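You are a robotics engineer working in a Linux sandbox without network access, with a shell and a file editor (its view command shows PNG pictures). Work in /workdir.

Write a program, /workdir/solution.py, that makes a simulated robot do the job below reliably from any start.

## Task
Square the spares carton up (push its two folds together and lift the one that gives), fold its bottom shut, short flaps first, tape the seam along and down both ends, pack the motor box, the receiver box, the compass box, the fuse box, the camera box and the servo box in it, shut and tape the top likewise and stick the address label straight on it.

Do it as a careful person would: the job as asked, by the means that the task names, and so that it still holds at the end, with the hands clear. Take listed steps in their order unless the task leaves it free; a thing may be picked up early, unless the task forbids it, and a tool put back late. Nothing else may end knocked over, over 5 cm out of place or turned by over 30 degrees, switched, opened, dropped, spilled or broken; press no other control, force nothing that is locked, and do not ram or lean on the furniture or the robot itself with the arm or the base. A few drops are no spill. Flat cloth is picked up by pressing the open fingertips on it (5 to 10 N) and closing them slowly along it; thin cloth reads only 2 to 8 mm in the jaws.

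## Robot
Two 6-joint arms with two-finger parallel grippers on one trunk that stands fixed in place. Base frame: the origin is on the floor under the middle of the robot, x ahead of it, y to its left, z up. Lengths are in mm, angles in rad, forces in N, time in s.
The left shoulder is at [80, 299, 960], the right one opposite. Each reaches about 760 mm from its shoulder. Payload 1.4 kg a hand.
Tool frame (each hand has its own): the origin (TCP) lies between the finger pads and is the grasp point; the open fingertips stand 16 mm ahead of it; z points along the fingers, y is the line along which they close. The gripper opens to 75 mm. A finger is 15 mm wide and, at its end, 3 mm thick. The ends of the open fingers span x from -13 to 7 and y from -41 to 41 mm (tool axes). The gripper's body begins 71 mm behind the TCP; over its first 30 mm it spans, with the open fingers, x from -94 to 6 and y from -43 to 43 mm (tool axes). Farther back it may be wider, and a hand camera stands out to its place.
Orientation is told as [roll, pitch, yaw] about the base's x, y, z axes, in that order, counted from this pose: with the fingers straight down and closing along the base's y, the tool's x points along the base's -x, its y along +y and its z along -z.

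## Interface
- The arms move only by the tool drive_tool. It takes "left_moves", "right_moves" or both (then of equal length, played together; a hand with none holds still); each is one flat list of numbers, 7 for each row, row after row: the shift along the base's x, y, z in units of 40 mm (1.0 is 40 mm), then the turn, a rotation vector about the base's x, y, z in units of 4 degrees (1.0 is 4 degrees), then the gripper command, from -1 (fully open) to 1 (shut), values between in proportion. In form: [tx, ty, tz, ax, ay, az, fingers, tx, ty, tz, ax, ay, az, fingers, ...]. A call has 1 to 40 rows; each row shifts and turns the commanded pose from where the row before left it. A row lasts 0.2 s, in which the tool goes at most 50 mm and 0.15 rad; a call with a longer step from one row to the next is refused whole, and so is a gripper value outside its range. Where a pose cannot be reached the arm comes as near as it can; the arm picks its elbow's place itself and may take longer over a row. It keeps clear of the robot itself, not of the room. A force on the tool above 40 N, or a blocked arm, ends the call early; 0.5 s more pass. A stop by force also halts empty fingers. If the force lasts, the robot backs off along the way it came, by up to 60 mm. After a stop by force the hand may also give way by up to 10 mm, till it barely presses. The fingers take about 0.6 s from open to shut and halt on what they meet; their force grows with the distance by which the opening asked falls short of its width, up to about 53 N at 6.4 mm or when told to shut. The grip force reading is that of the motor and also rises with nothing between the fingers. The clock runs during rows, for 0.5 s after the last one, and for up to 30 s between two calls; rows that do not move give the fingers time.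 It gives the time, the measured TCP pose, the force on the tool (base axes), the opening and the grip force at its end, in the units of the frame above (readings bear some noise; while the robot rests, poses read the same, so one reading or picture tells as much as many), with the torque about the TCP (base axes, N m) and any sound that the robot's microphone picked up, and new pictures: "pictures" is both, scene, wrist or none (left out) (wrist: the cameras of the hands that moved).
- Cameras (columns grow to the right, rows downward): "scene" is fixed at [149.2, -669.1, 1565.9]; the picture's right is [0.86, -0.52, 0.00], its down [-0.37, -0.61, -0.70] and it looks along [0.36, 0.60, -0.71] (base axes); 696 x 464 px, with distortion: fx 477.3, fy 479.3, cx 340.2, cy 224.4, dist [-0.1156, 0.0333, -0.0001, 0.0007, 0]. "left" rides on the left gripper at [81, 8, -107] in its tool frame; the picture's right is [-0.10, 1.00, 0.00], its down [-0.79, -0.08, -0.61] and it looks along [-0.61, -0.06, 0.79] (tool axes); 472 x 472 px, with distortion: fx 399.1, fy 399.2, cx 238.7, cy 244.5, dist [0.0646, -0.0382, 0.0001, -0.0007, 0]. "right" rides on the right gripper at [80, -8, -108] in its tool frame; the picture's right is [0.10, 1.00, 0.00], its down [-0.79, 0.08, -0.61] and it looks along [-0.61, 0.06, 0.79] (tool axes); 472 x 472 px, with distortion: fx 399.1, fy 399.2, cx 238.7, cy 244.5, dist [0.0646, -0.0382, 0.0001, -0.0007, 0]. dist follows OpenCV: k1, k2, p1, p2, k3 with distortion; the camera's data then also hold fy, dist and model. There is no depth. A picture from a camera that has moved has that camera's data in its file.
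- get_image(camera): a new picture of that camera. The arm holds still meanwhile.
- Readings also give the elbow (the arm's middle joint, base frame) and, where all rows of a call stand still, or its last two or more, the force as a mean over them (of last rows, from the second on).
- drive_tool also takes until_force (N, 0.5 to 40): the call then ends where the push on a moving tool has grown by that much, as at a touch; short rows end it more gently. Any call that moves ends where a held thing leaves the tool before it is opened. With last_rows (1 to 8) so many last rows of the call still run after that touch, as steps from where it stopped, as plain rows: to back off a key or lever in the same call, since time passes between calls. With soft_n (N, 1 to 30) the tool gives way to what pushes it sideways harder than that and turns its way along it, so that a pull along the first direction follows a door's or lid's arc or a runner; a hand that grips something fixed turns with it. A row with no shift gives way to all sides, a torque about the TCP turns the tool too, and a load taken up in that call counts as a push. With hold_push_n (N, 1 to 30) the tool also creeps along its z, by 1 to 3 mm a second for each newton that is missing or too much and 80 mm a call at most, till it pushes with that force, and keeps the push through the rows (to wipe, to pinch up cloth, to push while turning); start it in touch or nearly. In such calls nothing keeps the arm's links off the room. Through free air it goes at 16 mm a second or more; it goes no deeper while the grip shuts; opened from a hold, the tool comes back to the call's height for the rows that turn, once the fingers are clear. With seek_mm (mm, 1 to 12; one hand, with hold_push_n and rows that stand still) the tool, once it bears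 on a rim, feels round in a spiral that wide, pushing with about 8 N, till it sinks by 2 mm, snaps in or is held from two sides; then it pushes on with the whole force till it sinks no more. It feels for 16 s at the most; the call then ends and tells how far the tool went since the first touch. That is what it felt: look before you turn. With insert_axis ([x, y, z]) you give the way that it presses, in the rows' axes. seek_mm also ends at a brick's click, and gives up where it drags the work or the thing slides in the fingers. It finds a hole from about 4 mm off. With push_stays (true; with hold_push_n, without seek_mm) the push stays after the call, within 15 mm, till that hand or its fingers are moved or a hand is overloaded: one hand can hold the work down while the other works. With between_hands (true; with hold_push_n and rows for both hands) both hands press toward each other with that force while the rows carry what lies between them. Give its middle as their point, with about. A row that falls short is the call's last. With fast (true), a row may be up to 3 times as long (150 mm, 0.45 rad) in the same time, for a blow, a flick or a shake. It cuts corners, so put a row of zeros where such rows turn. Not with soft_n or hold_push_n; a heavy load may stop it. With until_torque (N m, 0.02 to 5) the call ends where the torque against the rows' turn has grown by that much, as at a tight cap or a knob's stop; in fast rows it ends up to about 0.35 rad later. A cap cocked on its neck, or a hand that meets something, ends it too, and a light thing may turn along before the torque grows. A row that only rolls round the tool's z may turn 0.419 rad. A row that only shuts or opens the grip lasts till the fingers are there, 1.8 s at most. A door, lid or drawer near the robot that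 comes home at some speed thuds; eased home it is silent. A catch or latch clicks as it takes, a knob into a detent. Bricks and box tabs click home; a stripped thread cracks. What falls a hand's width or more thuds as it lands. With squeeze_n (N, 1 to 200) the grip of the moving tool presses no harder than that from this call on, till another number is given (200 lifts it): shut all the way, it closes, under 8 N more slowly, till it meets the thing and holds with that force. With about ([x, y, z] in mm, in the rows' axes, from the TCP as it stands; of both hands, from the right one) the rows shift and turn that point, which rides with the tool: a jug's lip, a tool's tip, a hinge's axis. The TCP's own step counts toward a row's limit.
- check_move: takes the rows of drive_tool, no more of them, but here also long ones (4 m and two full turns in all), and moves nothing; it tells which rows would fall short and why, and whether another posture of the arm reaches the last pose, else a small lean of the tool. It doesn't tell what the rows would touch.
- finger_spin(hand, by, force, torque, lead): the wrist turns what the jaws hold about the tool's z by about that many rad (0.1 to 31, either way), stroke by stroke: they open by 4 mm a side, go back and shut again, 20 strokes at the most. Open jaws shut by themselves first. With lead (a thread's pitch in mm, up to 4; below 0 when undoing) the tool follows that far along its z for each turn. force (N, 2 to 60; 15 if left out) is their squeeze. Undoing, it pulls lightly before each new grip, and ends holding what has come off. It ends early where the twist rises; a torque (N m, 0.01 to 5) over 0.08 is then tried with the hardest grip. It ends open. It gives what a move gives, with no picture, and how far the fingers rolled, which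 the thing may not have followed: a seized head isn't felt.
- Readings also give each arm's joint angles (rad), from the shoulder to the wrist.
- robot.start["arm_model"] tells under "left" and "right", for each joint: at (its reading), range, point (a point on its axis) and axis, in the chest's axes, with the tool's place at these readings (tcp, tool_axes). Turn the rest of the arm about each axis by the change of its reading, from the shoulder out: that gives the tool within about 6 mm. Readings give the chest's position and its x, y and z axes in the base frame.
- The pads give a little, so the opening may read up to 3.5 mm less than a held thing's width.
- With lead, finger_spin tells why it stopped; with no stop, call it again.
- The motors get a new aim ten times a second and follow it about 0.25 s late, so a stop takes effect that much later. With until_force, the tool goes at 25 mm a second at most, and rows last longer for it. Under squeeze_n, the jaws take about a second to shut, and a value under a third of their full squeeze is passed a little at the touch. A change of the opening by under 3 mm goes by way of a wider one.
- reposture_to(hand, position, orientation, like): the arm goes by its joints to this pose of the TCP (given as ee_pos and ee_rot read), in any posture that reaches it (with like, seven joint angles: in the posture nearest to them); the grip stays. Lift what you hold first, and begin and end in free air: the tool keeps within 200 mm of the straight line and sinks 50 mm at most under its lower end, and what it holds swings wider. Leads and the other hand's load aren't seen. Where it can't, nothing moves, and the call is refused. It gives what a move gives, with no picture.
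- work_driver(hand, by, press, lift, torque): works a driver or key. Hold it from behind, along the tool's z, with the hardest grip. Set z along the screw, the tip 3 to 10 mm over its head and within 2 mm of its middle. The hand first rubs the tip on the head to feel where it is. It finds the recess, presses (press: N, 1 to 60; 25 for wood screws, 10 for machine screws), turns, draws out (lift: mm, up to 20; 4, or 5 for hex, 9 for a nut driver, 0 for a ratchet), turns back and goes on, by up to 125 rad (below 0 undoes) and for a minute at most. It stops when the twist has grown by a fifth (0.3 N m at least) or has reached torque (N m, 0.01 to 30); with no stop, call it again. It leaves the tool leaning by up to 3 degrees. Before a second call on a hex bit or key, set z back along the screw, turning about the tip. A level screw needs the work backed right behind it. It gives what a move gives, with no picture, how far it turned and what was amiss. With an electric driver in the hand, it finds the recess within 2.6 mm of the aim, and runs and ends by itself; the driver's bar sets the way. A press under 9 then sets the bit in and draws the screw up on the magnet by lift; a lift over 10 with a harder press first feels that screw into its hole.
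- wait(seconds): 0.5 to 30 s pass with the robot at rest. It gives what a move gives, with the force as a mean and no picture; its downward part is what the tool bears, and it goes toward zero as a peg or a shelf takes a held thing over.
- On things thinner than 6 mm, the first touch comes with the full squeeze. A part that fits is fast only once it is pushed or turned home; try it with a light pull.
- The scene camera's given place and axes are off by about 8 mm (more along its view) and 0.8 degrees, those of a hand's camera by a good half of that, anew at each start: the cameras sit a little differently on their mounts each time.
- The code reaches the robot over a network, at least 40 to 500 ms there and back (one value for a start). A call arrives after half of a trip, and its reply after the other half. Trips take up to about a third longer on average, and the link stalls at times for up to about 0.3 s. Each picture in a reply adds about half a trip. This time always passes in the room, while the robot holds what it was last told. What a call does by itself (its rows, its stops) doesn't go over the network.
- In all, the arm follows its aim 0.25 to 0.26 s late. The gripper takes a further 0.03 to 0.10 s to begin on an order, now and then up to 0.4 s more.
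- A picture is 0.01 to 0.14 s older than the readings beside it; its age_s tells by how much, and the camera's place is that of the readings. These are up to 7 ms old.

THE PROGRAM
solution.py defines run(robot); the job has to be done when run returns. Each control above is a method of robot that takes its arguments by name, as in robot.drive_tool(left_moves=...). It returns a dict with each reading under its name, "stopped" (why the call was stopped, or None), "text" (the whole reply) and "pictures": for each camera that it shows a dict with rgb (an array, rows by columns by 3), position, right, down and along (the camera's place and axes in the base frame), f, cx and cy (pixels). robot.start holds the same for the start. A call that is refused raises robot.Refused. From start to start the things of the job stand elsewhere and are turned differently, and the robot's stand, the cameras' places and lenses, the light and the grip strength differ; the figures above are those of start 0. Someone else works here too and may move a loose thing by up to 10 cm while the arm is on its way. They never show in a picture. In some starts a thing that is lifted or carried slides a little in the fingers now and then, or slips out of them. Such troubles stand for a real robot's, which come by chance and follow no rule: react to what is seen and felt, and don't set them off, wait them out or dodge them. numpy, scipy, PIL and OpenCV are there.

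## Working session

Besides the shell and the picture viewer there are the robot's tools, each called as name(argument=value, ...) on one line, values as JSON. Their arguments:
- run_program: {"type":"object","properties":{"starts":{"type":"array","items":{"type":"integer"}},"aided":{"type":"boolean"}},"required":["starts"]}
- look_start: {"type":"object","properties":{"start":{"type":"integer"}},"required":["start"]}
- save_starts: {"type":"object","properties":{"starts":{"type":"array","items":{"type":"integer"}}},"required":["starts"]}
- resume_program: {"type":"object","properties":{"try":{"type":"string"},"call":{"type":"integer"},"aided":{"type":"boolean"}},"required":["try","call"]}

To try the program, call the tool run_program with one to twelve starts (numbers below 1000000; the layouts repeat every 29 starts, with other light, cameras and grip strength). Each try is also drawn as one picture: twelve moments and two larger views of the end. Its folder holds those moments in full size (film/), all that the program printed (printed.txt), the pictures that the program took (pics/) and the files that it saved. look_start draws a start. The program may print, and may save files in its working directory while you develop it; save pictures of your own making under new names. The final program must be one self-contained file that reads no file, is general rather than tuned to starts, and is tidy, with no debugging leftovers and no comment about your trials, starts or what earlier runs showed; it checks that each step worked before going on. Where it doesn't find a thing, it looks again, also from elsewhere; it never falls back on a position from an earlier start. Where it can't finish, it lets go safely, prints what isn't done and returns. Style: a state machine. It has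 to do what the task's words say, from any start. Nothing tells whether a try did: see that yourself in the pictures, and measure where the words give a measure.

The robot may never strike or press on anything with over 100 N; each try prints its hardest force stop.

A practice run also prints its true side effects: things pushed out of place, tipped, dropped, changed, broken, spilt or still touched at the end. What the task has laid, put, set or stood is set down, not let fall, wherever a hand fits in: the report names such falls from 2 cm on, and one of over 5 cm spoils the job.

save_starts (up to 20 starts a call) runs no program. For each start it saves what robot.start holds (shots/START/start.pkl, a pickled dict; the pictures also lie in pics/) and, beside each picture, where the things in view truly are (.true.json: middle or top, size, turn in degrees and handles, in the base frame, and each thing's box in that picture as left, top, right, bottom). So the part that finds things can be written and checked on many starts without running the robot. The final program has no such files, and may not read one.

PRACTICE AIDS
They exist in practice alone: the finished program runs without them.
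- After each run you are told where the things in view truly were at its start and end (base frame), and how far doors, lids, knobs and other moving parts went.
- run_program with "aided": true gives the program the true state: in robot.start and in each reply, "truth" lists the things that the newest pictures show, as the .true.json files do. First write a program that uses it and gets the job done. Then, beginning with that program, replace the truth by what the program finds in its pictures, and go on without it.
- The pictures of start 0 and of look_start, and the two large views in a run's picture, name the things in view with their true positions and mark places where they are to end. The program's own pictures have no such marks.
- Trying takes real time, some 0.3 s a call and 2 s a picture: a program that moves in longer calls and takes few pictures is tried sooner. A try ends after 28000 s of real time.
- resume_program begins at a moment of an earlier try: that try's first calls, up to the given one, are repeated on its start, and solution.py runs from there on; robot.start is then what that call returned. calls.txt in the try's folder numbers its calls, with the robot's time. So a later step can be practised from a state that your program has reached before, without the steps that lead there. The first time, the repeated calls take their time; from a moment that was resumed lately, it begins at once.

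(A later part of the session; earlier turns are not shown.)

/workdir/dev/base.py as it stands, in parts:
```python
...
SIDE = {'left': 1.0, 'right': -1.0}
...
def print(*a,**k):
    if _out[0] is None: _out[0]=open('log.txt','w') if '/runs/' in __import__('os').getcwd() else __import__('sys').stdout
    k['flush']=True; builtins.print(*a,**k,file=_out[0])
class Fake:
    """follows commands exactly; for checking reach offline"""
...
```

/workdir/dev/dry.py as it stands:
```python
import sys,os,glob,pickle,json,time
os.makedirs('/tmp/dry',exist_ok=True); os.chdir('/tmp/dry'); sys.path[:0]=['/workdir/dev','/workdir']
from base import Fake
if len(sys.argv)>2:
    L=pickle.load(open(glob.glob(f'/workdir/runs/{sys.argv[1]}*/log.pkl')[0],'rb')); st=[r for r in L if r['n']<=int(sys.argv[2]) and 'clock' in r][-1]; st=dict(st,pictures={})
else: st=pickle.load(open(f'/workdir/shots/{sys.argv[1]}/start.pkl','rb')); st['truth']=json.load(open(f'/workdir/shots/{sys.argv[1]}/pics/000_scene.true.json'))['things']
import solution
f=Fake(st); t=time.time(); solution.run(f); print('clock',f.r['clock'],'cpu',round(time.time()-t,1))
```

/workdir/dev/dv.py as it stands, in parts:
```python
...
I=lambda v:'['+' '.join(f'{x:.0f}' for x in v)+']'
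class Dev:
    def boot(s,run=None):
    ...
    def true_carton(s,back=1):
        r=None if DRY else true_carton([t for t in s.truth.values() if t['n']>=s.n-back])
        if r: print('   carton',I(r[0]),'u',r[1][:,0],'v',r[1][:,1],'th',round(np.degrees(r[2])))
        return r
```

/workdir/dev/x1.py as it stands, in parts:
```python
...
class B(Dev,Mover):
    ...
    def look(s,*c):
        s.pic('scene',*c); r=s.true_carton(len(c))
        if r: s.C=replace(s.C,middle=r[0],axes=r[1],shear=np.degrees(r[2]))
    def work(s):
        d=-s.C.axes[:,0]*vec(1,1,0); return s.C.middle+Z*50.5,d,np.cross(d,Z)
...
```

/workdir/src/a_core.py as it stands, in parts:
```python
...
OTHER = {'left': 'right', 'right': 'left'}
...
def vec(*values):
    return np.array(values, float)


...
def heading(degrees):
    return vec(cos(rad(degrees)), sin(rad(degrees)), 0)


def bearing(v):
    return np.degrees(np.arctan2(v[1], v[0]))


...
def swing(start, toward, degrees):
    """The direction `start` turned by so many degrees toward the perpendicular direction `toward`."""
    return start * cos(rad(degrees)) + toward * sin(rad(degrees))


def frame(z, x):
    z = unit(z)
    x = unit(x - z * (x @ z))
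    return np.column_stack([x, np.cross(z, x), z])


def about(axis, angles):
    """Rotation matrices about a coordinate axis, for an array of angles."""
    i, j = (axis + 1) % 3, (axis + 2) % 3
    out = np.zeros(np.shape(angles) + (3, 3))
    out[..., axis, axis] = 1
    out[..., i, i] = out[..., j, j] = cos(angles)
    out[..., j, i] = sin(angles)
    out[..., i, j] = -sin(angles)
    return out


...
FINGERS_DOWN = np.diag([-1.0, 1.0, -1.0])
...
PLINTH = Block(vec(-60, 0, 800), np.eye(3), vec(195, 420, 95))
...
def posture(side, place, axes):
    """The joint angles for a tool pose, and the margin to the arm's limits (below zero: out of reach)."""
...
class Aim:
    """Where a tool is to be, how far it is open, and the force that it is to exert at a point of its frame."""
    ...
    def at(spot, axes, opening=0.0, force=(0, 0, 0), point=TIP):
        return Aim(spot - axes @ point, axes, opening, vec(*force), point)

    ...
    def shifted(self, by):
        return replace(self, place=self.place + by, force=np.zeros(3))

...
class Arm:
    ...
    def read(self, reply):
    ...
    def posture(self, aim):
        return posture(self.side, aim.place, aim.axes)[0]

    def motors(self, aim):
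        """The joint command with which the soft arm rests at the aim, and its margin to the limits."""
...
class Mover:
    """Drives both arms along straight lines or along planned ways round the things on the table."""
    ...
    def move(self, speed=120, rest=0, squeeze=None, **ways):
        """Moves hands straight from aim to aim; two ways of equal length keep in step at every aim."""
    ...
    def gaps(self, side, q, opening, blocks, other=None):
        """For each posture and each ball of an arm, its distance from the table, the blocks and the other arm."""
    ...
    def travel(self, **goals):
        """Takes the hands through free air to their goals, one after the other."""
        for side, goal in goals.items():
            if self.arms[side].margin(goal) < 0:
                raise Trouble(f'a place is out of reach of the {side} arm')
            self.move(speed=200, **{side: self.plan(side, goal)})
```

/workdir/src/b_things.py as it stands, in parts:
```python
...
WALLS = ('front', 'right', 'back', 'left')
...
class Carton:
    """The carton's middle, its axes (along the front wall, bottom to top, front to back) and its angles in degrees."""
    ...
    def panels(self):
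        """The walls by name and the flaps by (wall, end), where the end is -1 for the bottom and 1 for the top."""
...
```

View /workdir/v/a.png

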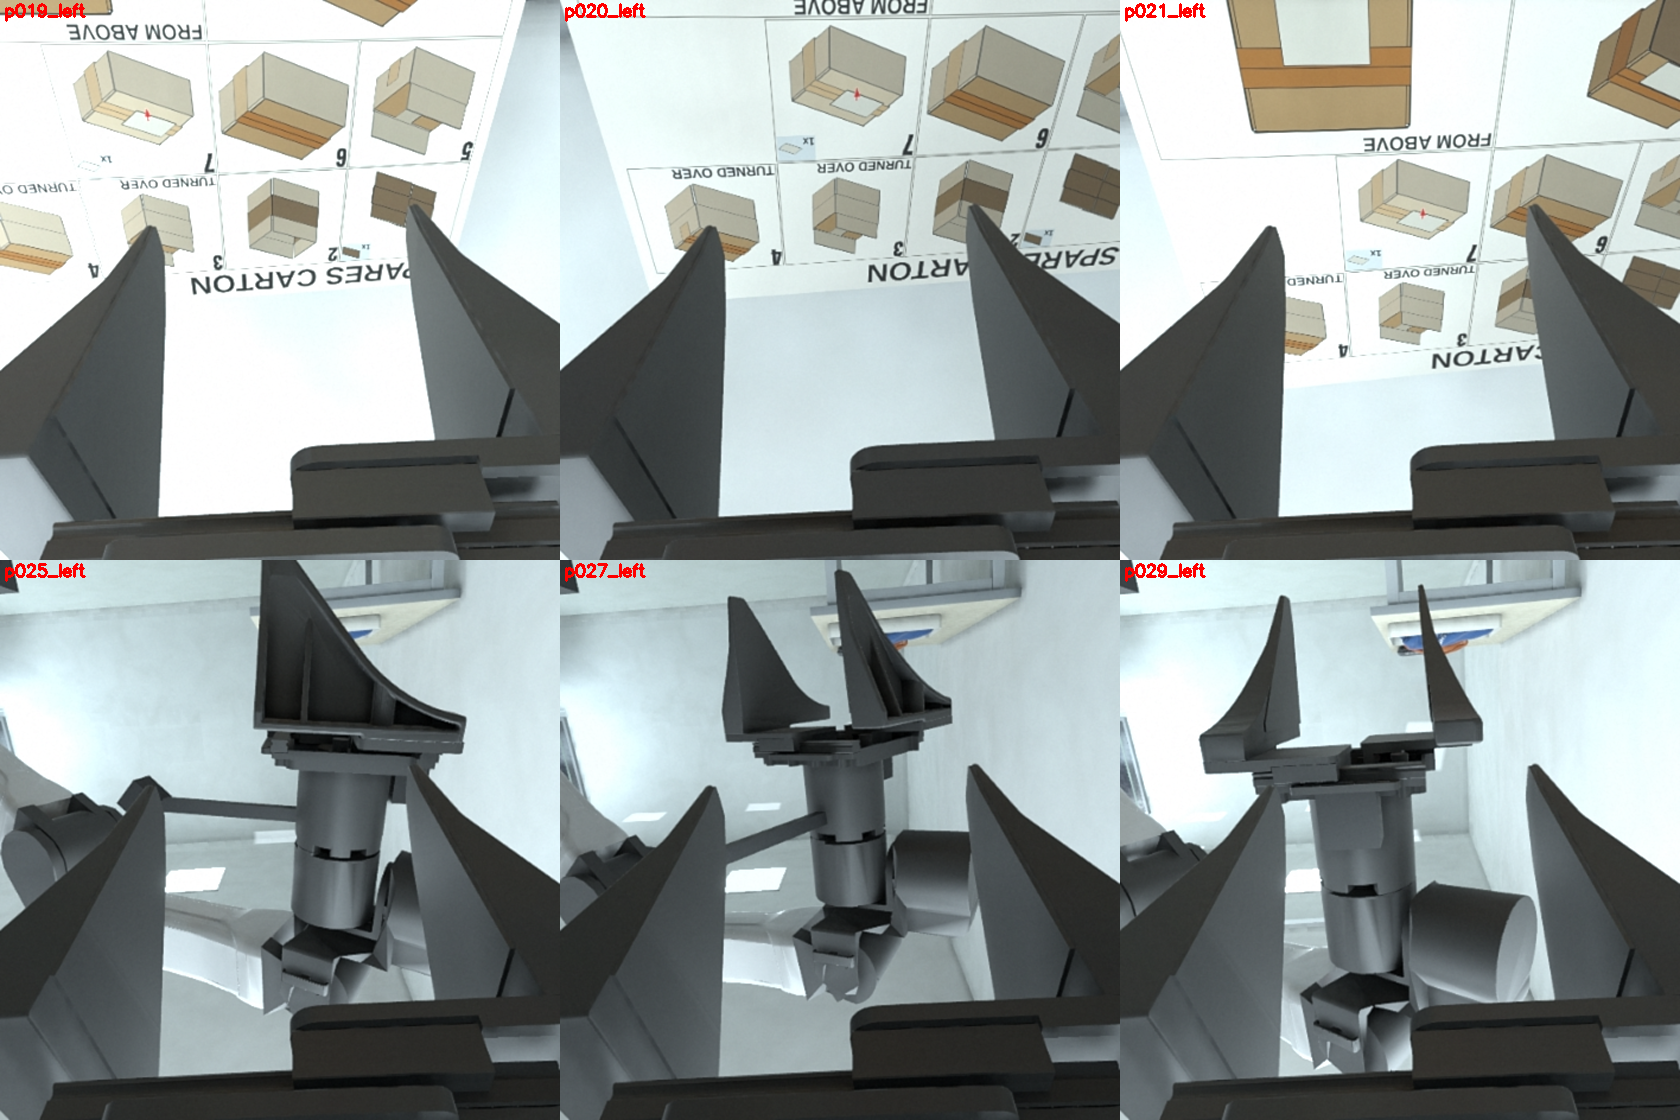

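```bash
cd /workdir; dev/lg 018 260 | tail -32; dev/lg 019 260 | head -32; cat runs/019_start0/solution.py | head -24
```

```text
#56 t=102 L[423 137 937] e[-2 -2 -2] r0 F[-2 4 -1] w0 R[437 -82 925] e[-7 4 -4] r1 F[-1 -2 -2] w0 | th=78 
 carton [431 31 901] u [ 0.1 -0.99 -0.03] v [ 0.14 0.05 -0.99] th 78
#57 t=103 L[429 111 915] e[-1 -2 1] r0 F[-3 2 -0] w0 R[427 -110 915] e[-3 3 1] r1 F[-2 -3 -0] w0 | th=78 
 carton [421 3 887] u [ 0.03 -1. 0.01] v [-0.19 -0.02 -0.98] th 78
#58 t=106 L[429 150 900] e[-1 -3 1] r0 F[1 0 -0] w0 R[430 -153 900] e[-0 0 1] r0 F[-0 -0 0] w0 | th=75 
#59 pic scene | th=75
 carton [428 3 871] u [ 0.03 -1. -0. ] v [ 0. 0. -1.] th 75
#60 t=113 L[432 143 977] e[1 1 -4] r1 F[-0 1 -1] w0 | th=75 
#61 t=119 R[425 -137 980] e[1 -1 -0] r1 F[1 1 1] w0 | th=75 
#62 t=121 L[436 59 949] e[26 7 27] r7 F[2 4 7] w0 R[457 -65 950] e[12 -18 27] r5 F[-5 -8 10] w0 | bb=-8 fb=-8 lb=55 rb=57 th=82 
#63 pic scene | bb=-8 bt=9 fb=-8 ft=-2 lb=55 rb=57 th=82
#64 t=122 L[424 115 978] e[-1 -1 -2] r1 F[-1 0 -0] w0 R[433 -110 981] e[3 0 1] r1 F[2 1 0] w0 | lb=25 rb=27 th=86 
#65 pic scene | lb=25 rb=27 th=86
#66 pic left | lb=25 rb=27 th=86
#67 pic right | lb=25 rb=27 th=86
 carton [430 0 871] u [ 0.13 -0.99 0. ] v [ 0. -0. -1.] th 86
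#68 t=124 L[438 57 917] e[26 -2 26] r7 F[1 4 7] w0 R[456 -57 915] e[12 -5 24] r4 F[0 -2 5] w0 | lb=96 rb=99 th=88 
#69 pic scene | lb=96 rb=100 th=88
#70 t=126 L[424 116 980] e[-1 -1 -0] r0 F[-1 -2 1] w0 R[431 -111 981] e[0 0 0] r0 F[2 0 1] w0 | lb=48 rb=50 th=88 
#71 pic scene | lb=48 rb=50 th=88
#72 pic left | lb=48 rb=50 th=88
#73 pic right | lb=48 rb=50 th=88
 carton [436 0 871] u [ 0.23 -0.97 0. ] v [-0. -0. -1.] th 88
 .. #74 left gap -2 row 6/7 finger 32
 .. #74 right gap 1 row 6/7 body 46
#74 t=129 L[430 63 883] e[13 -16 17] r5 F[2 -1 4] w0 R[449 -60 885] e[10 14 18] r5 F[0 1 2] w0 | lb=129 rb=126 th=88 
#75 pic scene | lb=130 rb=126 th=88
#76 t=131 L[426 115 980] e[1 -2 -0] r0 F[0 -0 0] w0 R[432 -112 979] e[1 -1 -1] r0 F[1 -0 1] w0 | lb=67 rb=65 th=87 
#77 pic scene | lb=67 rb=65 th=87
#78 pic left | lb=67 rb=65 th=87
#79 pic right | lb=67 rb=65 th=87
 carton [443 -0 871] u [ 0.27 -0.96 -0. ] v [-0. -0. -1.] th 88
resumed 76 131.0 131.0
[np.float64(-0.0), np.float64(-0.0), np.float64(0.41), np.float64(-0.0), np.float64(-0.0)]
#77 t=134 L[319 31 987] e[0 -2 3] r1 F[-2 0 -0] w0 | lb=67 rb=65 th=87 
#78 t=140 R[466 4 983] e[-1 -3 2] r0 F[-3 -0 -1] w0 | lb=67 rb=65 th=87 
 .. #79 right gap -4 row 9/10 wrist 10
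#79 t=142 R[467 2 912] e[0 -5 -3] r2 F[0 1 4] w0 | lb=96 rb=104 th=88 the right forearm leant on something, up to 5 N 
#80 pic scene | lb=96 rb=104 th=88
 carton [445 0 871] u [ 0.27 -0.96 -0. ] v [ 0. 0. -1.] th 88
#81 t=144 L[377 54 959] e[-10 3 -9] r3 F[-3 -1 1] w0 | fb=4 lb=100 rb=108 th=91 the right forearm leant on something, up to 5 N 
#82 pic scene | fb=4 lb=100 rb=108 th=91
 carton [463 4 871] u [ 0.12 -0.99 -0. ] v [-0. 0. -1.] th 91
 .. #83 right gap -10 row 1/12 body 43
#83 t=148 R[481 -51 1022] e[-2 0 0] r1 F[-5 -2 -2] w0 | lb=67 rb=65 th=92 
#84 t=150 L[401 67 912] e[-7 9 -14] r3 F[-2 0 4] w0 | fb=3 ft=-2 lb=67 rb=65 th=90 
#85 pic scene | fb=3 ft=-2 lb=67 rb=65 th=90
 carton [509 2 871] u [ 0.02 -1. -0. ] v [ 0. 0. -1.] th 90
 .. #86 right gap -5 row 3/4 fbase 33
#86 t=152 R[556 -14 998] e[-5 -1 15] r1 F[-5 -1 -0] w0 | bb=-3 ft=-2 lb=67 rb=65 th=88 
#87 t=155 R[471 -44 910] e[-2 -6 -17] r4 F[-0 2 5] w0 | lb=67 rb=96 th=88 
#88 pic scene | lb=67 rb=96 th=88
 carton [512 1 871] u [ 0.05 -1. 0. ] v [-0. -0. -1.] th 88
#89 t=157 L[381 90 874] e[-44 28 -52] r14 F[-2 -1 0] w44 | fb=2 lb=67 rb=96 th=92 
#90 pic scene | fb=2 lb=67 rb=96 th=92
#91 pic left | fb=2 lb=67 rb=96 th=92
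 carton [529 0 871] u [-0.09 -1. 0. ] v [-0. -0. -1.] th 92
#92 t=159 R[473 -40 981] e[0 -2 -1] r0 F[3 0 0] w0 | lb=67 rb=65 th=92 
#93 pic scene | rb=65 th=92
#94 pic right | lb=67 rb=65 th=92
 carton [530 1 871] u [-0.09 -1. -0. ] v [ 0. 0. -1.] th 92
#95 t=163 R[475 -300 817] e[-2 1 -2] r0 F[2 0 -0] w61 | lb=67 th=90 
#96 t=165 R[496 -298 754] e[-4 -1 1] r0 F[-2 -0 0] w61 | lb=67 th=90 
#97 t=166 R[498 -298 755] e[-2 -1 2] r0 F[-0 -1 1] w22 | lb=67 th=90 
import sys; sys.path.insert(0,'/workdir/dev')
from x1 import *
def run(robot):
    b=B(robot).boot('018')
    u=heading(-74); b.C=C=Carton(vec(443,0,871),np.c_[u,-Z,np.cross(u,-Z)],88,{('left',-1):66,('right',-1):66})
    o,d,f=b.work()
    hold=lambda z,F=0:b.right.eased(Aim.at(o+f*25+Z*z,frame(swing(-Z,d,45),d),0,-Z*F,vec(-53,0,-25)))
    def near(a,off=4,F=0): return Aim.at(o+d*65-f*80+62*swing(Z,f,a)+off*swing(-f,Z,a),frame(swing(-Z,-d,35)+f*np.interp(a,[45,90],[.6,0]),d),0,-F*swing(-f,Z,a))
    def far(a,off=5,F=0): return b.right.eased(Aim.at(o-d*45+f*80+62*swing(Z,-f,a)+off*swing(f,Z,a),frame(swing(-Z,d,45),d),0,-F*swing(f,Z,a),vec(-10,0,16)))
    print([x.axes[2,1].round(2) for x in (hold(60),hold(-6,9),far(0,30),far(90),far(90,F=14))])
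    b.travel(left=near(0,30)); b.travel(right=hold(60)); C.flaps.update({('left',-1):110,('right',-1):110})
    b.move(right=[hold(20,2),hold(-6,9)],speed=60); b.look()
    C.flaps['front',-1]=45
    b.move(left=[near(a,F=a/20) for a in range(0,46,15)],speed=60); b.look()
    b.move(right=[hold(30),b.right.eased(hold(100).shifted(-d*60))],speed=80)
    C.flaps['front',-1]=90
    b.move(left=[near(a,F=a/12) for a in range(45,91,15)],speed=60); b.look()
    b.travel(right=far(0,30)); C.flaps['back',-1]=90
    b.move(right=[far(a,F=a/12) for a in range(0,91,15)],speed=60); b.look()
    b.move(left=replace(near(90,F=14),place=near(90).place+f*18,opening=44),rest=2,speed=60); b.look('left')
    b.move(right=[far(90),far(90,60)]); b.look('right')
    b.fetch(); b.look()
    b.travel(right=b.roller(-155,-45,112))
    b.move(right=[b.roller(-126,-45,112),b.roller(-126,-45,112,(4,0))],speed=50); b.look()
```

```bash
cd /workdir; cat > /tmp/q.py <<'E'
import sys; sys.path.insert(0,'/workdir/dev')
from x1 import *
for dd in (90,105,120,135):
  d=heading(dd); f=np.cross(d,Z); o=vec(435,0,921)
  for h,sg in (('left',1),('right',-1),('left',-1),('right',1)):
    for cam in (1,-1):
      out=[]
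      for a in (0,45,90):
        tip=o+sg*f*85+65*swing(Z,-sg*f,a)
        ok=[ph for ph in range(20,150,5) if posture(h,(A:=Aim.at(tip,frame(swing(swing(f,-Z,ph),-d*SIDE[h],38),cam*d*SIDE[h]))).place,A.axes)[1]>0.1]
        out.append((ok[0],ok[-1]) if ok else None)
      print(dd,h,'far' if sg>0 else 'near','out' if cam>0 else 'in',out)
E
python3 /tmp/q.py
```

```text
90 left far out [(20, 80), (20, 90), (20, 100)]
90 left far in [(20, 70), (20, 55), (20, 55)]
90 right near out [(20, 115), (20, 110), (20, 110)]
90 right near in [(20, 35), (20, 40), (20, 45)]
90 left near out [(20, 115), (20, 110), (20, 110)]
90 left near in [(20, 35), (20, 40), (20, 45)]
90 right far out [(20, 80), (20, 90), (20, 100)]
90 right far in [(20, 70), (20, 55), (20, 55)]
105 left far out [(20, 90), (20, 105), (20, 120)]
105 left far in [(20, 30), (20, 30), (20, 25)]
105 right near out [(20, 100), (20, 95), (20, 100)]
105 right near in [(20, 105), (20, 100), (20, 105)]
105 left near out [(20, 135), (20, 130), (20, 130)]
105 left near in [(20, 20), (20, 20), (20, 25)]
105 right far out [(20, 70), (20, 80), (20, 90)]
105 right far in [(20, 75), (20, 90), (20, 100)]
120 left far out [(20, 105), (20, 130), (20, 145)]
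120 left far in [(20, 20), (20, 20), None]
120 right near out [(20, 85), (20, 85), (20, 90)]
120 right near in [(20, 90), (20, 85), (20, 90)]
120 left near out [(20, 145), (20, 145), (20, 145)]
120 left near in [None, None, None]
120 right far out [(20, 60), (20, 75), (20, 85)]
120 right far in [(20, 60), (20, 75), (20, 85)]
135 left far out [(20, 145), (20, 145), (20, 145)]
135 left far in [None, None, None]
135 right near out [None, (20, 25), (20, 80)]
135 right near in [(20, 70), (20, 70), (20, 75)]
135 left near out [(20, 145), (20, 145), (20, 145)]
135 left near in [None, None, None]
135 right far out [(20, 55), (20, 65), (20, 75)]
135 right far in [(20, 45), (20, 60), (20, 70)]
```

```bash
cd /workdir; cat > solution.py <<'E'
import sys; sys.path.insert(0,'/workdir/dev')
from x1 import *
def run(robot):
    b=B(robot).boot('018')
    u=heading(-88); b.C=C=Carton(vec(428,3,871),np.c_[u,-Z,np.cross(u,-Z)],75)
    def sf(h,a,r=64,off=4,F=1):
        n=-u*SIDE[h]; tip=C.middle+n*111.5+Z*47+r*swing(Z,-n,a)+off*swing(n,Z,a)
        R=frame(swing(-Z,-n,np.interp(a,[0,90,175],[45,25,-6]))+X*.1,-X)
        M=np.interp(a,[0,25,50,96,128,175],[0,.42,.5,.38,.25,.2])
        return Aim.at(tip,R,0,-F*M/r*1000*swing(n,Z,a))
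    b.travel(**{h:sf(h,0,off=30) for h in SIDE})
    b.C=replace(C,flaps={('left',-1):180,('right',-1):180})
    a0=0
    for a1 in (25,50,75,100,130,155,175):
        b.move(speed=60,**{h:[sf(h,a) for a in np.linspace(a0,a1,4)] for h in SIDE}); a0=a1; b.true_carton(0)
    b.look('left')
    b.move(**{h:[sf(h,a,F=0) for a in range(175,-1,-10)] for h in SIDE}); b.look('left')
    b.C.flaps.update({('left',-1):70,('right',-1):70})
    o,d,f=b.work()
    def lf(h,a,r=66,off=4,F=1):
        n=f*SIDE[h]; e=d*SIDE[h]; tip=o+n*81.5+r*swing(Z,-n,a)+off*swing(n,Z,a)+e*8
        R=frame(swing(swing(f,-Z,np.interp(a,[0,90],[85,92] if h=='left' else [60,85])),-e,35),e)
        M=np.interp(a,[0,25,50,96],[0,.42,.5,.38])*1.4
        return Aim.at(tip,R,0,-F*M/r*1000*swing(n,Z,a),vec(2,0,16))
    b.move(**{h:b.arms[h].aim.shifted(d*SIDE[h]*50+Z*20) for h in SIDE})
    b.travel(**{h:lf(h,0,off=22) for h in SIDE})
    b.C.flaps.update({(k,-1):90 for k in WALLS})
    a0=0
    for a1 in (15,30,50,70,90):
        b.move(speed=60,**{h:[lf(h,a) for a in np.linspace(a0,a1,4)] for h in SIDE}); a0=a1; b.true_carton(0)
    b.look('left')
E
python3 dev/dry.py 018 59
```

```text
resumed 58 105.7 105.7
  .. #63 right gap -3 row 2/3 fbase 34
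  .. #64 left gap -5 row 2/3 fbase 33
  .. #64 right gap -6 row 2/3 fbase 33
  .. #65 left gap -7 row 2/3 rod 53
  .. #65 right gap -6 row 2/3 rod 53
  .. #66 left gap -7 row 0/3 rod 53
  .. #66 right gap -7 row 0/3 rod 53
  .. #67 left gap -10 row 1/2 finger 27
  .. #67 right gap -6 row 1/2 fbase 33
  .. #70 left gap -8 row 0/10 finger 27
  .. #70 right gap -6 row 2/10 rod 53Traceback (most recent call last):
  File "/workdir/dev/dry.py", line 8, in <module>
    f=Fake(st); t=time.time(); solution.run(f); print('clock',f.r['clock'],'cpu',round(time.time()-t,1))
                               ~~~~~~~~~~~~^^^
  File "/workdir/solution.py", line 26, in run
    b.travel(**{h:lf(h,0,off=22) for h in SIDE})
    ~~~~~~~~^^^^^^^^^^^^^^^^^^^^^^^^^^^^^^^^^^^^
  File "/workdir/src/a_core.py", line 386, in travel
    raise Trouble(f'a place is out of reach of the {side} arm')
a_core.Trouble: a place is out of reach of the left arm
```

```bash
cd /workdir; python3 - <<'E'
s=open('solution.py').read()
s=s.replace("[45,25,-6]))+X*.1,-X)","[45,33,6]))+X*.05,n)").replace("-F*M/r*1000*swing(n,Z,a))\n","-F*M/r*1000*swing(n,Z,a),vec(np.interp(a,[60,150],[-10,4]),0,16))\n")
s=s.replace("[85,92] if h","[76,92] if h")
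open('solution.py','w').write(s)
E
python3 dev/dry.py 018 59
```

```text
resumed 58 105.7 105.7
  .. #64 left gap 2 row 2/3 fbase 33
  .. #64 right gap 2 row 2/3 fbase 33
  .. #65 left gap -17 row 2/3 fbase 34
  .. #65 right gap -17 row 2/3 fbase 33
  .. #66 left gap -16 row 0/2 fbase 33
  .. #66 right gap -16 row 0/2 fbase 34
  .. #67 left gap -7 row 0/2 wrist 10
  .. #67 right gap -7 row 0/2 wrist 10
  .. #70 left gap -17 row 2/10 fbase 33
  .. #70 right gap -17 row 2/10 fbase 34
  .. #78 left gap -7 row 3/4 body 41
  .. #78 right gap -7 row 3/4 body 41
  .. #79 left gap -37 row 2/3 body 41
  .. #79 right gap -37 row 2/3 body 41
  .. #80 left gap -41 row 0/3 body 41
  .. #80 right gap -41 row 0/3 body 41
clock 145.5 cpu 0.8
```

```bash
cd /workdir; python3 - <<'E'
s=open('src/a_core.py').read()
s=s.replace('''def about(axis''','''def pointing(course, dip, roll=0.0):
    """Tool axes with the fingers along a bearing and dipped below level; without roll the camera hangs underneath."""
    z, x = (swing(heading(course), -Z, dip + more) for more in (0, 90))
    return frame(z, swing(x, np.cross(z, x), roll))


def about(axis''')
open('src/a_core.py','w').write(s)
E
cat > dev/opt.py <<'E'
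from x1 import *
from base import Fake
st=pickle.load(open('/workdir/shots/0/start.pkl','rb')); M=Mover(Fake(st))
NAMES=[('upper',4),('fore',9),('wrist',11),('tip',15),('tip2',21),('finger',33),('fbase',41),('body',47),('motor',50),('rod',54),('cam',55),('load',999)]
def name(j): return [n for n,k in NAMES if j<k][0]
def score(steps,verbose=False,jm=200):
    """steps: list of (dict side->aim, blocks); returns list of slack values (mm)"""
    out=[]
    for k,(aims,blocks) in enumerate(steps):
        for h,a in aims.items():
            arm=M.arms[h]; q,m=arm.motors(a)
            g=M.gaps(h,arm.posture(a),a.opening,[PLINTH,*blocks],aims.get(OTHER[h],Aim(vec(100,SIDE[OTHER[h]]*600,1000),FINGERS_DOWN)))[0].copy()
            g[11:15]+=100; g[15:21]+=22; g[21:27]+=15; g[27:33]+=8; g[55:60]+=100; g[60:62]+=20; g[62:68]+=8
            out+= [g.min(),m*jm]
            if verbose: print(k,h,I(a.spot),'q',q,f'm {m:.2f} gap {g.min():.0f}',name(g.argmin()))
    return np.array(out)
def soft(v,T=4): return -T*np.log(np.exp(-(v-v.min())/T).sum())+v.min()
def maximize(fn,x0,sig,gens=25,pop=24,seed=0):
    rng=np.random.default_rng(seed); x=np.array(x0,float); sig=np.ones(len(x))*sig; best=(fn(x),x)
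    for g in range(gens):
        P=x+sig*rng.normal(size=(pop,len(x))); v=np.array([fn(p) for p in P]); i=np.argsort(-v)[:pop//4]
        if v[i[0]]>best[0]: best=(v[i[0]],P[i[0]])
        sig=.65*sig+.35*np.sqrt(((P[i]-x)**2).mean(0)); x=P[i].mean(0)
    return best
def carton(c,dd,flaps={},up=-1,shear=90):
    u=-heading(dd); return Carton(vec(*c),np.c_[u,up*Z,np.cross(u,up*Z)],shear,flaps)
E
cat > /tmp/q.py <<'E'
import sys; sys.path.insert(0,'/workdir/dev')
from opt import *
def steps(x,dd):
    d=heading(dd); f=np.cross(d,Z); o=vec(435,0,921.5); S=[]
    for a in (0,45,90):
        C=carton((435,0,871),dd,{('left',-1):90,('right',-1):90,('front',-1):a,('back',-1):a}); A={}
        for h,p in (('left',x[:3]),('right',x[3:6])):
            n=f*SIDE[h]; tip=o+n*81.5+66*swing(Z,-n,a)+4*swing(n,Z,a)+d*SIDE[h]*12
            A[h]=Aim.at(tip,pointing(*p),0,-np.interp(a,[0,45,90],[0,10,8])*swing(n,Z,a))
        S.append((A,[v for k,v in C.panels().items() if k[-1]!=1]))
    return S
for dd in (90,110):
  for x0 in ([-60,50,0,50,30,60],[-60,50,0,50,30,-60],[-50,40,60,50,30,60],[-50,40,-60,50,30,-60]):
    v,x=maximize(lambda x:soft(score(steps(x,dd))),x0,15,15,20); print(dd,round(v,1),I(x))
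  score(steps(x,dd),1)
E
time python3 /tmp/q.py
```

```text
90 17.0 [-53 55 -29 10 36 51]
90 15.5 [-60 52 -27 35 32 -65]
90 16.1 [-89 51 48 30 32 53]
90 16.7 [-59 52 -36 42 44 -79]
0 left [520 12 988] q [-0.43  0.73  0.84  1.   -0.35 -0.14] m 0.19 gap 19 tip2
0 right [350 -12 988] q [ 0.95 -0.11  2.12  0.34 -0.16 -1.22] m 0.84 gap 26 tip2
1 left [473 12 971] q [-0.51  0.54  1.34  0.98 -0.36 -0.18] m 0.55 gap 22 tip2
1 right [397 -12 971] q [ 0.8   0.05  2.09  0.29 -0.12 -1.3 ] m 0.75 gap 34 tip2
2 left [450 12 926] q [-0.5   0.48  1.6   0.63 -0.27 -0.19] m 0.90 gap 31 body
2 right [420 -12 926] q [ 0.78  0.18  2.17  0.21 -0.01 -1.32] m 0.72 gap 30 tip2
110 17.5 [-51 64 -91 39 42 71]
110 19.0 [-90 44 8 48 43 -79]
110 18.5 [-87 46 9 32 33 41]
110 16.5 [-46 51 -48 48 45 -86]
0 left [511 41 988] q [-0.4   0.5   1.25  0.76 -0.25 -0.51] m 0.60 gap 18 tip2
0 right [359 -41 988] q [ 0.81 -0.2   2.2   0.37  0.03 -1.54] m 0.52 gap 28 tip2
1 left [466 24 971] q [-0.51  0.4   1.57  0.8  -0.28 -0.58] m 0.73 gap 22 tip2
1 right [404 -24 971] q [ 0.73  0.02  2.12  0.29  0.05 -1.58] m 0.47 gap 36 tip2
2 left [445 17 926] q [-0.52  0.38  1.78  0.51 -0.14 -0.6 ] m 1.03 gap 30 cam
2 right [425 -17 926] q [ 0.71  0.17  2.19  0.24  0.11 -1.58] m 0.46 gap 30 fbase
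real	0m12.702s
user	0m12.804s
sys	0m0.044s
```

```bash
cd /workdir; python3 - <<'E'
s=open('solution.py').read()
s=s.replace("130,155,175)","130,150)")
s=s.replace("""    b.look('left')
    b.move(**{h:[sf(h,a,F=0) for a in range(175,-1,-10)] for h in SIDE})""","""    b.move(speed=60,left=[sf('left',a) for a in (160,170,178)],right=[sf('right',a) for a in (145,140,135)]); b.look('left')
    b.move(speed=60,left=[sf('left',a) for a in (160,145,140,135)],right=[sf('right',a) for a in (145,160,170,178)]); b.look()
    b.move(speed=60,left=sf('left',150),right=sf('right',150))
    b.move(**{h:[sf(h,a,F=0) for a in range(150,-1,-10)] for h in SIDE})""")
s=s.replace("R=frame(swing(swing(f,-Z,np.interp(a,[0,90],[76,92] if h=='left' else [60,85])),-e,35),e)","R=pointing(-53,52,-20) if h=='left' else pointing(40,40,-75)").replace("+e*8","+e*4").replace(",vec(2,0,16))",")")
open('solution.py','w').write(s)
E
python3 dev/dry.py 018 59
```

```text
resumed 58 105.7 105.7
  .. #64 left gap 2 row 2/3 fbase 33
  .. #64 right gap 2 row 2/3 fbase 33
  .. #65 left gap -17 row 2/3 fbase 34
  .. #65 right gap -17 row 2/3 fbase 33
  .. #66 left gap -16 row 0/2 fbase 33
  .. #66 right gap -16 row 0/2 fbase 34
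  .. #67 left gap -7 row 0/3 fbase 34
  .. #67 right gap -7 row 0/3 fbase 33
  .. #70 left gap -10 row 1/4 fbase 33
  .. #70 right gap -10 row 1/4 fbase 34
  .. #72 left gap -13 row 2/3 fbase 33
  .. #72 right gap -13 row 2/3 fbase 33
  .. #73 left gap -17 row 1/9 fbase 33
  .. #73 right gap -17 row 1/9 fbase 34
clock 149.3 cpu 0.8
```

```bash
cd /workdir; sed -i 's/np.interp(a,\[0,90,175\],\[45,33,6\])/np.interp(a,[0,90,135,175],[45,39,30,6])/' solution.py; python3 dev/dry.py 018 59
```

```text
resumed 58 105.7 105.7
  .. #67 left gap -6 row 3/4 finger 31
  .. #70 left gap -1 row 0/7 finger 31
  .. #70 right gap -7 row 6/7 finger 31
  .. #72 right gap -4 row 0/4 finger 31
clock 150.3 cpu 0.8
```

resume_program(try="018_start0", call=59, aided=true)

```text
start 0: the program ran to its end; ended at 150 s after 27 calls; force stops 0; side effects: spares carton front bottom is still touched; picture: runs/021_start0/film.png
truly, at the start (base frame, mm): spares carton middle [465.0, 122.0, 742.0], turned -81.0 degrees; motor box middle [559.0, 411.0, 759.0], turned -7.0 degrees; spares carton inside top [421.0, 115.0, 823.0], turned -81.0 degrees; receiver box middle [473.0, 306.0, 752.0], turned -152.0 degrees; compass box middle [708.0, 99.0, 754.0], turned 151.0 degrees; fuse box middle [570.0, 327.0, 753.0], turned 9.0 degrees; camera box middle [689.0, 471.0, 758.0], turned 60.0 degrees; servo box middle [639.0, 235.0, 754.0], turned -5.0 degrees; address label middle [529.0, -457.0, 815.0], turned -121.0 degrees; spares carton back bottom flap middle [401.0, -51.0, 751.0], turned to 0.0 degrees (shut 90.0, open 0.0); spares carton right bottom flap middle [410.0, -80.0, 745.0], turned to -0.0 degrees (shut 90.0, open 0.0); spares carton left bottom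 flap middle [374.0, 137.0, 748.0], turned to 0.0 degrees (shut 90.0, open 0.0); spares carton left wall middle [460.0, 151.0, 748.0], turned to 2.0 degrees (shut 90.0, open 0.0); spares carton front bottom flap middle [375.0, 107.0, 742.0], turned to 0.0 degrees (shut 90.0, open 0.0); spares carton left top flap middle [547.0, 166.0, 748.0], turned to 0.0 degrees (shut 90.0, open 0.0); spares carton back wall middle [491.0, -36.0, 751.0], turned to 178.0 degrees (shut 90.0, open 0.0)
truly, at the end (base frame, mm): spares carton middle [379.0, -9.0, 871.0], turned -70.0 degrees; compass box middle [708.0, 99.0, 754.0], turned 151.0 degrees; camera box middle [689.0, 471.0, 758.0], turned 60.0 degrees; address label middle [529.0, -457.0, 815.0], turned -121.0 degrees; spares carton front bottom flap middle [391.0, -5.0, 960.0], turned to 20.2 degrees (shut 90.0, open 0.0); spares carton left bottom flap middle [430.0, 82.0, 918.0], turned to 91.3 degrees (shut 90.0, open 0.0); spares carton back bottom flap middle [516.0, 34.0, 960.0], turned to 27.8 degrees (shut 90.0, open 0.0); spares carton right bottom flap middle [482.0, -51.0, 917.0], turned to 92.7 degrees (shut 90.0, open 0.0); spares carton front top flap middle [385.0, -7.0, 780.0], turned to 6.6 degrees (shut 90.0, open 0.0); spares carton back wall middle [535.0, 41.0, 874.0], turned to 92.4 degrees (shut 90.0, open 0.0); spares carton right wall middle [496.0, -89.0, 872.0], turned to 87.6 degrees (shut 90.0, open 0.0); spares carton right top flap middle [497.0, -88.0, 785.0], turned to 0.0 degrees (shut 90.0, open 0.0); spares carton left top flap middle [420.0, 121.0, 785.0], turned to 1.2 degrees (shut 90.0, open 0.0); red tape gun middle [552.0, -271.0, 769.0], turned 10.0 degrees
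truly, parts that move: spares carton back bottom flap turns from 90 (shut) to 0 (open) degrees: 0 at the start, -3.7 to 32 on the way, 27.8 at the end; spares carton right bottom flap turns from 90 (shut) to 0 (open) degrees: -0 at the start, -0 to 168.3 on the way, 92.7 at the end; spares carton left bottom flap turns from 90 (shut) to 0 (open) degrees: 0 at the start, 0 to 169 on the way, 91.3 at the end; spares carton left wall turns from 90 (shut) to 0 (open) degrees: 2 at the start, 2 to 94.2 on the way, 87.6 at the end; spares carton front bottom flap turns from 90 (shut) to 0 (open) degrees: 0 at the start, -3.9 to 20.2 on the way, 20.2 at the end; spares carton left top flap turns from 90 (shut) to 0 (open) degrees: 0 at the start, 0 to 1.3 on the way, 1.2 at the end; spares carton back wall turns from 90 (shut) to 0 (open) degrees: 178 at the start, 85.8 to 178 on the way, 92.4 at the end; spares carton right wall turns from 90 (shut) to 0 (open) degrees: 94.2 at the start, 75.1 to 94.2 on the way, 87.6 at the end
```

```bash
cd /workdir; dev/lg 021 260 | grep -v '\.\. #'
```

```text
resumed 58 105.7 105.8
#59 t=113 L[423 145 984] e[0 1 2] r0 F[-1 -0 0] w0 | th=75 
#60 t=119 R[432 -140 979] e[-1 -2 -3] r1 F[2 -0 1] w0 | th=75 
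#61 t=121 L[421 88 979] e[-4 -3 2] r1 F[0 4 2] w0 R[429 -83 978] e[-2 2 0] r1 F[-2 -5 2] w0 | fb=-2 lb=23 rb=22 th=79 
 carton [426 4 871] u [-0.01 -1. -0. ] v [ 0. 0. -1.] th 79
#62 t=122 L[423 65 963] e[-3 -3 1] r1 F[0 4 5] w0 R[427 -60 963] e[-3 2 0] r1 F[0 -3 7] w0 | bb=-4 fb=-4 lb=48 rb=47 th=84 
 carton [426 4 871] u [-0.05 -1. -0. ] v [ 0. 0. -1.] th 84
#63 t=123 L[427 53 938] e[1 -1 -0] r0 F[1 1 5] w0 R[426 -49 938] e[-4 -2 -0] r1 F[-1 -1 5] w0 | lb=78 rb=78 th=87 
 carton [428 4 871] u [-0.08 -1. -0. ] v [ 0. -0. -1.] th 87
#64 t=125 L[422 57 902] e[-4 7 -9] r2 F[0 0 3] w0 R[426 -52 905] e[-3 -7 -6] r1 F[-2 0 2] w0 | lb=113 rb=113 th=88 
 carton [427 4 871] u [-0.08 -1. -0. ] v [ 0. -0. -1.] th 88
#65 t=126 L[422 68 877] e[-4 5 -3] r2 F[-1 -2 2] w0 R[430 -62 880] e[0 -5 -0] r1 F[1 3 2] w0 | lb=135 rb=135 th=88 
 carton [427 4 871] u [-0.08 -1. -0. ] v [ 0. -0. -1.] th 88
#66 t=127 L[421 84 862] e[-4 5 -2] r1 F[-1 -2 2] w0 R[430 -80 864] e[-1 -7 -0] r1 F[-3 1 1] w0 | lb=152 rb=154 th=87 
 carton [427 4 871] u [-0.08 -1. 0. ] v [ 0. -0. -1.] th 87
#67 t=128 L[423 108 857] e[-1 0 2] r1 F[-2 -3 0] w0 R[430 -67 867] e[-1 -7 -8] r2 F[2 3 1] w0 | lb=169 rb=149 th=85 
#68 pic scene | lb=169 rb=149 th=85
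#69 pic left | lb=169 rb=149 th=85
 carton [427 9 872] u [-0.09 -1. -0.01] v [ 0. 0.01 -1. ] th 85
#70 t=130 L[418 73 864] e[-7 7 -12] r3 F[2 -4 0] w0 R[431 -102 858] e[-1 0 4] r1 F[-1 2 2] w0 | lb=153 rb=168 th=85 
#71 pic scene | lb=153 rb=168 th=85
 carton [428 -2 871] u [-0.07 -1. 0. ] v [ 0. -0. -1.] th 85
#72 t=132 L[420 86 860] e[-6 7 -4] r2 F[-2 -2 0] w0 R[432 -86 860] e[1 -13 -4] r3 F[2 2 1] w0 | lb=156 rb=158 th=85 
#73 t=134 L[425 117 980] e[1 -2 -2] r0 F[1 0 -1] w0 R[434 -114 979] e[2 -1 -3] r1 F[2 -0 1] w0 | lb=101 rb=102 th=88 
#74 pic scene | lb=101 rb=102 th=88
#75 pic left | lb=101 rb=102 th=88
 carton [429 3 871] u [-0.13 -0.99 -0. ] v [ 0. 0. -1.] th 88
#76 t=136 L[428 166 1001] e[-2 -2 -1] r0 F[-2 -0 -1] w0 R[425 -162 997] e[-0 -0 -5] r1 F[1 0 -0] w0 | lb=101 rb=102 th=88 
#77 t=139 L[533 -8 990] e[2 -1 2] r1 F[-3 2 -2] w0 | lb=101 rb=101 th=88 
#78 t=142 R[323 12 992] e[-2 1 4] r1 F[-1 -2 -1] w0 | lb=99 rb=100 th=88 
#79 t=144 L[494 0 980] e[-3 3 -6] r1 F[6 -0 2] w0 R[359 2 985] e[-1 -5 -2] r1 F[-7 -2 1] w0 | bb=28 fb=14 lb=97 rb=98 th=88 
 carton [430 2 871] u [-0.05 -1. -0. ] v [ 0. 0. -1.] th 88
#80 t=146 L[439 7 957] e[-42 7 -24] r10 F[-0 0 1] w0 R[386 -10 979] e[9 -15 -2] r4 F[-1 -0 1] w0 | bb=32 fb=13 lb=91 rb=93 th=88 
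 carton [459 -3 871] u [ 0.04 -1. -0. ] v [ 0. 0. -1.] th 88
#81 t=147 L[436 11 949] e[-26 9 -19] r7 F[4 0 8] w0 R[393 -17 956] e[-2 -20 -12] r5 F[-7 -1 6] w0 | bb=28 bt=2 fb=9 ft=-4 lb=91 rb=93 th=88 
 carton [474 -1 871] u [ 0.08 -1. -0. ] v [-0. 0. -1.] th 88
#82 t=148 L[420 15 931] e[-30 11 -17] r8 F[3 1 12] w0 R[397 -26 921] e[-10 -27 -28] r7 F[-2 -2 6] w0 | bb=28 ft=-2 lb=91 rb=93 th=88 
 carton [471 21 871] u [ 0.35 -0.94 0. ] v [-0. -0. -1.] th 88
#83 t=150 L[438 16 931] e[-6 12 5] r2 F[-0 3 12] w0 R[379 -32 865] e[-33 -32 -61] r13 F[1 1 -0] w0 | bb=28 fb=20 ft=7 lb=91 rb=93 th=88 
 carton [457 16 872] u [ 0.35 -0.94 0. ] v [ 0.02 0.01 -1. ] th 88
#84 pic scene | bb=28 fb=20 ft=7 lb=91 rb=93 th=88
#85 pic left | bb=28 fb=20 ft=7 lb=91 rb=93 th=88
 carton [457 16 872] u [ 0.35 -0.94 0. ] v [ 0.02 0.01 -1. ] th 88
```

```bash
cd /workdir; cat > solution.py <<'E'
import sys; sys.path.insert(0,'/workdir/dev')
from x1 import *
def run(robot):
    b=B(robot).boot('018')
    u=heading(-88); b.C=C=Carton(vec(428,3,871),np.c_[u,-Z,np.cross(u,-Z)],75)
    def sf(h,a,r=64,off=4,F=1,yaw=-88):
        n=-heading(yaw)*SIDE[h]; tip=C.middle+n*111.5+Z*47+r*swing(Z,-n,a)+off*swing(n,Z,a)
        R=frame(swing(-Z,-n,np.interp(a,[0,90,135,175],[45,39,30,6]))+X*.05,n)
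        M=np.interp(a,[0,25,50,75,100,135,175],[0,.42,.5,.38,.25,.2,.2])
        return Aim.at(tip,R,0,-F*M/r*1000*swing(n,Z,a),vec(np.interp(a,[60,150],[-10,4]),0,16))
    b.travel(**{h:sf(h,0,off=30) for h in SIDE})
    b.C=replace(C,middle=C.middle+X*1000)
    b.move(speed=60,**{h:[sf(h,0),sf(h,20),sf(h,20,yaw=-78),sf(h,20,yaw=-68)]+[sf(h,a,yaw=-68) for a in range(30,161,10)] for h in SIDE}); b.true_carton(0)
    b.move(**{h:[sf(h,a,F=0,yaw=-68) for a in range(160,-1,-10)] for h in SIDE}); 
    u=heading(-70); b.C=Carton(vec(428,3,871),np.c_[u,-Z,np.cross(u,-Z)],88)
    b.look()
    b.C.flaps.update({('left',-1):90,('right',-1):90})
    o,d,f=b.work()
    def lf(h,a,r=62,off=4,F=1):
        n=f*SIDE[h]; e=d*SIDE[h]; tip=o+n*81.5+r*swing(Z,-n,a)+off*swing(n,Z,a)
        R=pointing(bearing(-d)-5,48,0) if h=='left' else pointing(45,38,-75)
        M=np.interp(a,[0,25,50,75,100],[0,.42,.5,.38,.25])*1.4
        return Aim.at(tip,R,0,-F*M/r*1000*swing(n,Z,a),vec(2,0,16) if h=='left' else TIP)
    b.move(**{h:b.arms[h].aim.shifted(d*SIDE[h]*50+Z*20) for h in SIDE})
    b.travel(**{h:lf(h,0,off=18) for h in SIDE})
    b.C.flaps.update({(k,-1):90 for k in WALLS})
    a0=0
    for a1 in (15,30,50,70,90):
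        b.move(speed=60,**{h:[lf(h,a) for a in np.linspace(a0,a1,4)] for h in SIDE}); a0=a1; b.true_carton(0)
    b.look('left','right')
E
python3 dev/dry.py 018 59
```

```text
resumed 58 105.7 105.7
  !! #61 right limit -0.08 row 10/25 [462 -80 978] [ 0.31  0.78  0.81  1.61  0.8  -1.71]
  !! #62 right limit -0.19 row 9/10 [471 -104 982] [ 0.22  0.84  0.67  1.73  0.77 -1.8 ]
  !! #64 right limit -0.53 row 2/3 [488 -151 1002] [ 0.11  1.04  0.24  2.06  0.75 -1.95]Traceback (most recent call last):
  File "/workdir/dev/dry.py", line 8, in <module>
    f=Fake(st); t=time.time(); solution.run(f); print('clock',f.r['clock'],'cpu',round(time.time()-t,1))
                               ~~~~~~~~~~~~^^^
  File "/workdir/solution.py", line 24, in run
    b.move(**{h:b.arms[h].aim.shifted(d*SIDE[h]*50+Z*20) for h in SIDE})
    ~~~~~~^^^^^^^^^^^^^^^^^^^^^^^^^^^^^^^^^^^^^^^^^^^^^^^^^^^^^^^^^^^^^^
  File "/workdir/src/a_core.py", line 326, in move
    self.play(rows + rows[-1:] * rest, **({'squeeze_n': squeeze} if squeeze else {}))
    ~~~~~~~~~^^^^^^^^^^^^^^^^^^^^^^^^^^^^^^^^^^^^^^^^^^^^^^^^^^^^^^^^^^^^^^^^^^^^^^^^
  File "/workdir/dev/dv.py", line 61, in play
    super().play(rows,**o)
    ~~~~~~~~~~~~^^^^^^^^^^
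  File "/workdir/src/a_core.py", line 298, in play
    reply = self.send(**moves, **options)
  File "/workdir/dev/dv.py", line 45, in send
    r=super().send(**a); s.n+=1; s.keep(r)
  File "/workdir/src/a_core.py", line 280, in send
    reply = self.robot.drive_tool(**arguments)
  File "/workdir/dev/base.py", line 189, in drive_tool
    assert np.linalg.norm(r[:3])*40<=50 and np.linalg.norm(rad(r[3:6]*4))<=.15, r
           ^^^^^^^^^^^^^^^^^^^^^^^^^^^^^^^^^^^^^^^^^^^^^^^^^^^^^^^^^^^^^^^^^^^
AssertionError: [ 0.45 -0.41 -1.1  -0.22  0.36 -0.02  1.  ]
```

```bash
cd /workdir; python3 - <<'E'
s=open('solution.py').read()
s=s.replace("+X*.05,n)","+X*(.05+(h=='right')*np.interp(a,[0,90,160],[.3,.1,0])),n)").replace("tip=C.middle+n*111.5","tip=C.middle-X*(yaw+88)*.6+n*111.5").replace("d*SIDE[h]*50+Z*20","Y*SIDE[h]*40+Z*15-X*10")
open('solution.py','w').write(s)
E
python3 dev/dry.py 018 59 2>&1 | tail -12
```

```text
resumed 58 105.7 105.7
clock 141.5 cpu 0.7
```

resume_program(try="018_start0", call=59, aided=true)

```text
start 0: the program ran to its end; ended at 141 s after 16 calls; force stops 0; side effects: spares carton back bottom is still touched; spares carton front bottom is still touched; picture: runs/022_start0/film.png
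truly, at the start (base frame, mm): spares carton middle [465.0, 122.0, 742.0], turned -81.0 degrees; motor box middle [559.0, 411.0, 759.0], turned -7.0 degrees; spares carton inside top [421.0, 115.0, 823.0], turned -81.0 degrees; receiver box middle [473.0, 306.0, 752.0], turned -152.0 degrees; compass box middle [708.0, 99.0, 754.0], turned 151.0 degrees; fuse box middle [570.0, 327.0, 753.0], turned 9.0 degrees; camera box middle [689.0, 471.0, 758.0], turned 60.0 degrees; servo box middle [639.0, 235.0, 754.0], turned -5.0 degrees; address label middle [529.0, -457.0, 815.0], turned -121.0 degrees; spares carton back bottom flap middle [401.0, -51.0, 751.0], turned to 0.0 degrees (shut 90.0, open 0.0); spares carton right bottom flap middle [410.0, -80.0, 745.0], turned to -0.0 degrees (shut 90.0, open 0.0); spares carton left bottom flap middle [374.0, 137.0, 748.0], turned to 0.0 degrees (shut 90.0, open 0.0); spares carton left wall middle [460.0, 151.0, 748.0], turned to 2.0 degrees (shut 90.0, open 0.0); spares carton front bottom flap middle [375.0, 107.0, 742.0], turned to 0.0 degrees (shut 90.0, open 0.0); spares carton left top flap middle [547.0, 166.0, 748.0], turned to 0.0 degrees (shut 90.0, open 0.0); spares carton back wall middle [491.0, -36.0, 751.0], turned to 178.0 degrees (shut 90.0, open 0.0)
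truly, at the end (base frame, mm): spares carton middle [342.0, -16.0, 871.0], turned -75.0 degrees; spares carton inside top [421.0, 6.0, 916.0], turned -75.0 degrees; receiver box middle [416.0, 296.0, 752.0], turned -156.0 degrees; compass box middle [708.0, 99.0, 754.0], turned 151.0 degrees; fuse box middle [570.0, 327.0, 753.0], turned 9.0 degrees; camera box middle [689.0, 471.0, 758.0], turned 60.0 degrees; servo box middle [639.0, 235.0, 754.0], turned -5.0 degrees; address label middle [529.0, -457.0, 815.0], turned -121.0 degrees; spares carton front bottom flap middle [382.0, -5.0, 922.0], turned to 90.3 degrees (shut 90.0, open 0.0); spares carton back bottom flap middle [460.0, 19.0, 922.0], turned to 90.3 degrees (shut 90.0, open 0.0); spares carton left bottom flap middle [403.0, 76.0, 918.0], turned to 90.0 degrees (shut 90.0, open 0.0); spares carton right bottom flap middle [439.0, -62.0, 918.0], turned to 90.0 degrees (shut 90.0, open 0.0); spares carton back wall middle [500.0, 30.0, 871.0], turned to 89.0 degrees (shut 90.0, open 0.0); spares carton right wall middle [450.0, -101.0, 871.0], turned to 91.0 degrees (shut 90.0, open 0.0); spares carton front top flap middle [341.0, -16.0, 780.0], turned to -1.9 degrees (shut 90.0, open 0.0); spares carton right top flap middle [450.0, -101.0, 784.0], turned to 0.0 degrees (shut 90.0, open 0.0)
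truly, parts that move: spares carton back bottom flap turns from 90 (shut) to 0 (open) degrees: 0 at the start, -1.5 to 90.3 on the way, 90.3 at the end; spares carton right bottom flap turns from 90 (shut) to 0 (open) degrees: -0 at the start, -0 to 158.9 on the way, 90 at the end; spares carton left bottom flap turns from 90 (shut) to 0 (open) degrees: 0 at the start, 0 to 160.1 on the way, 90 at the end; spares carton left wall turns from 90 (shut) to 0 (open) degrees: 2 at the start, 2 to 91 on the way, 91 at the end; spares carton front bottom flap turns from 90 (shut) to 0 (open) degrees: 0 at the start, -1.5 to 90.3 on the way, 90.3 at the end; spares carton left top flap turns from 90 (shut) to 0 (open) degrees: 0 at the start, 0 to 1.3 on the way, 1.3 at the end; spares carton back wall turns from 90 (shut) to 0 (open) degrees: 178 at the start, 89 to 178 on the way, 89 at the end; spares carton right wall turns from 90 (shut) to 0 (open) degrees: 75.1 at the start, 75.1 to 91 on the way, 91 at the end
```

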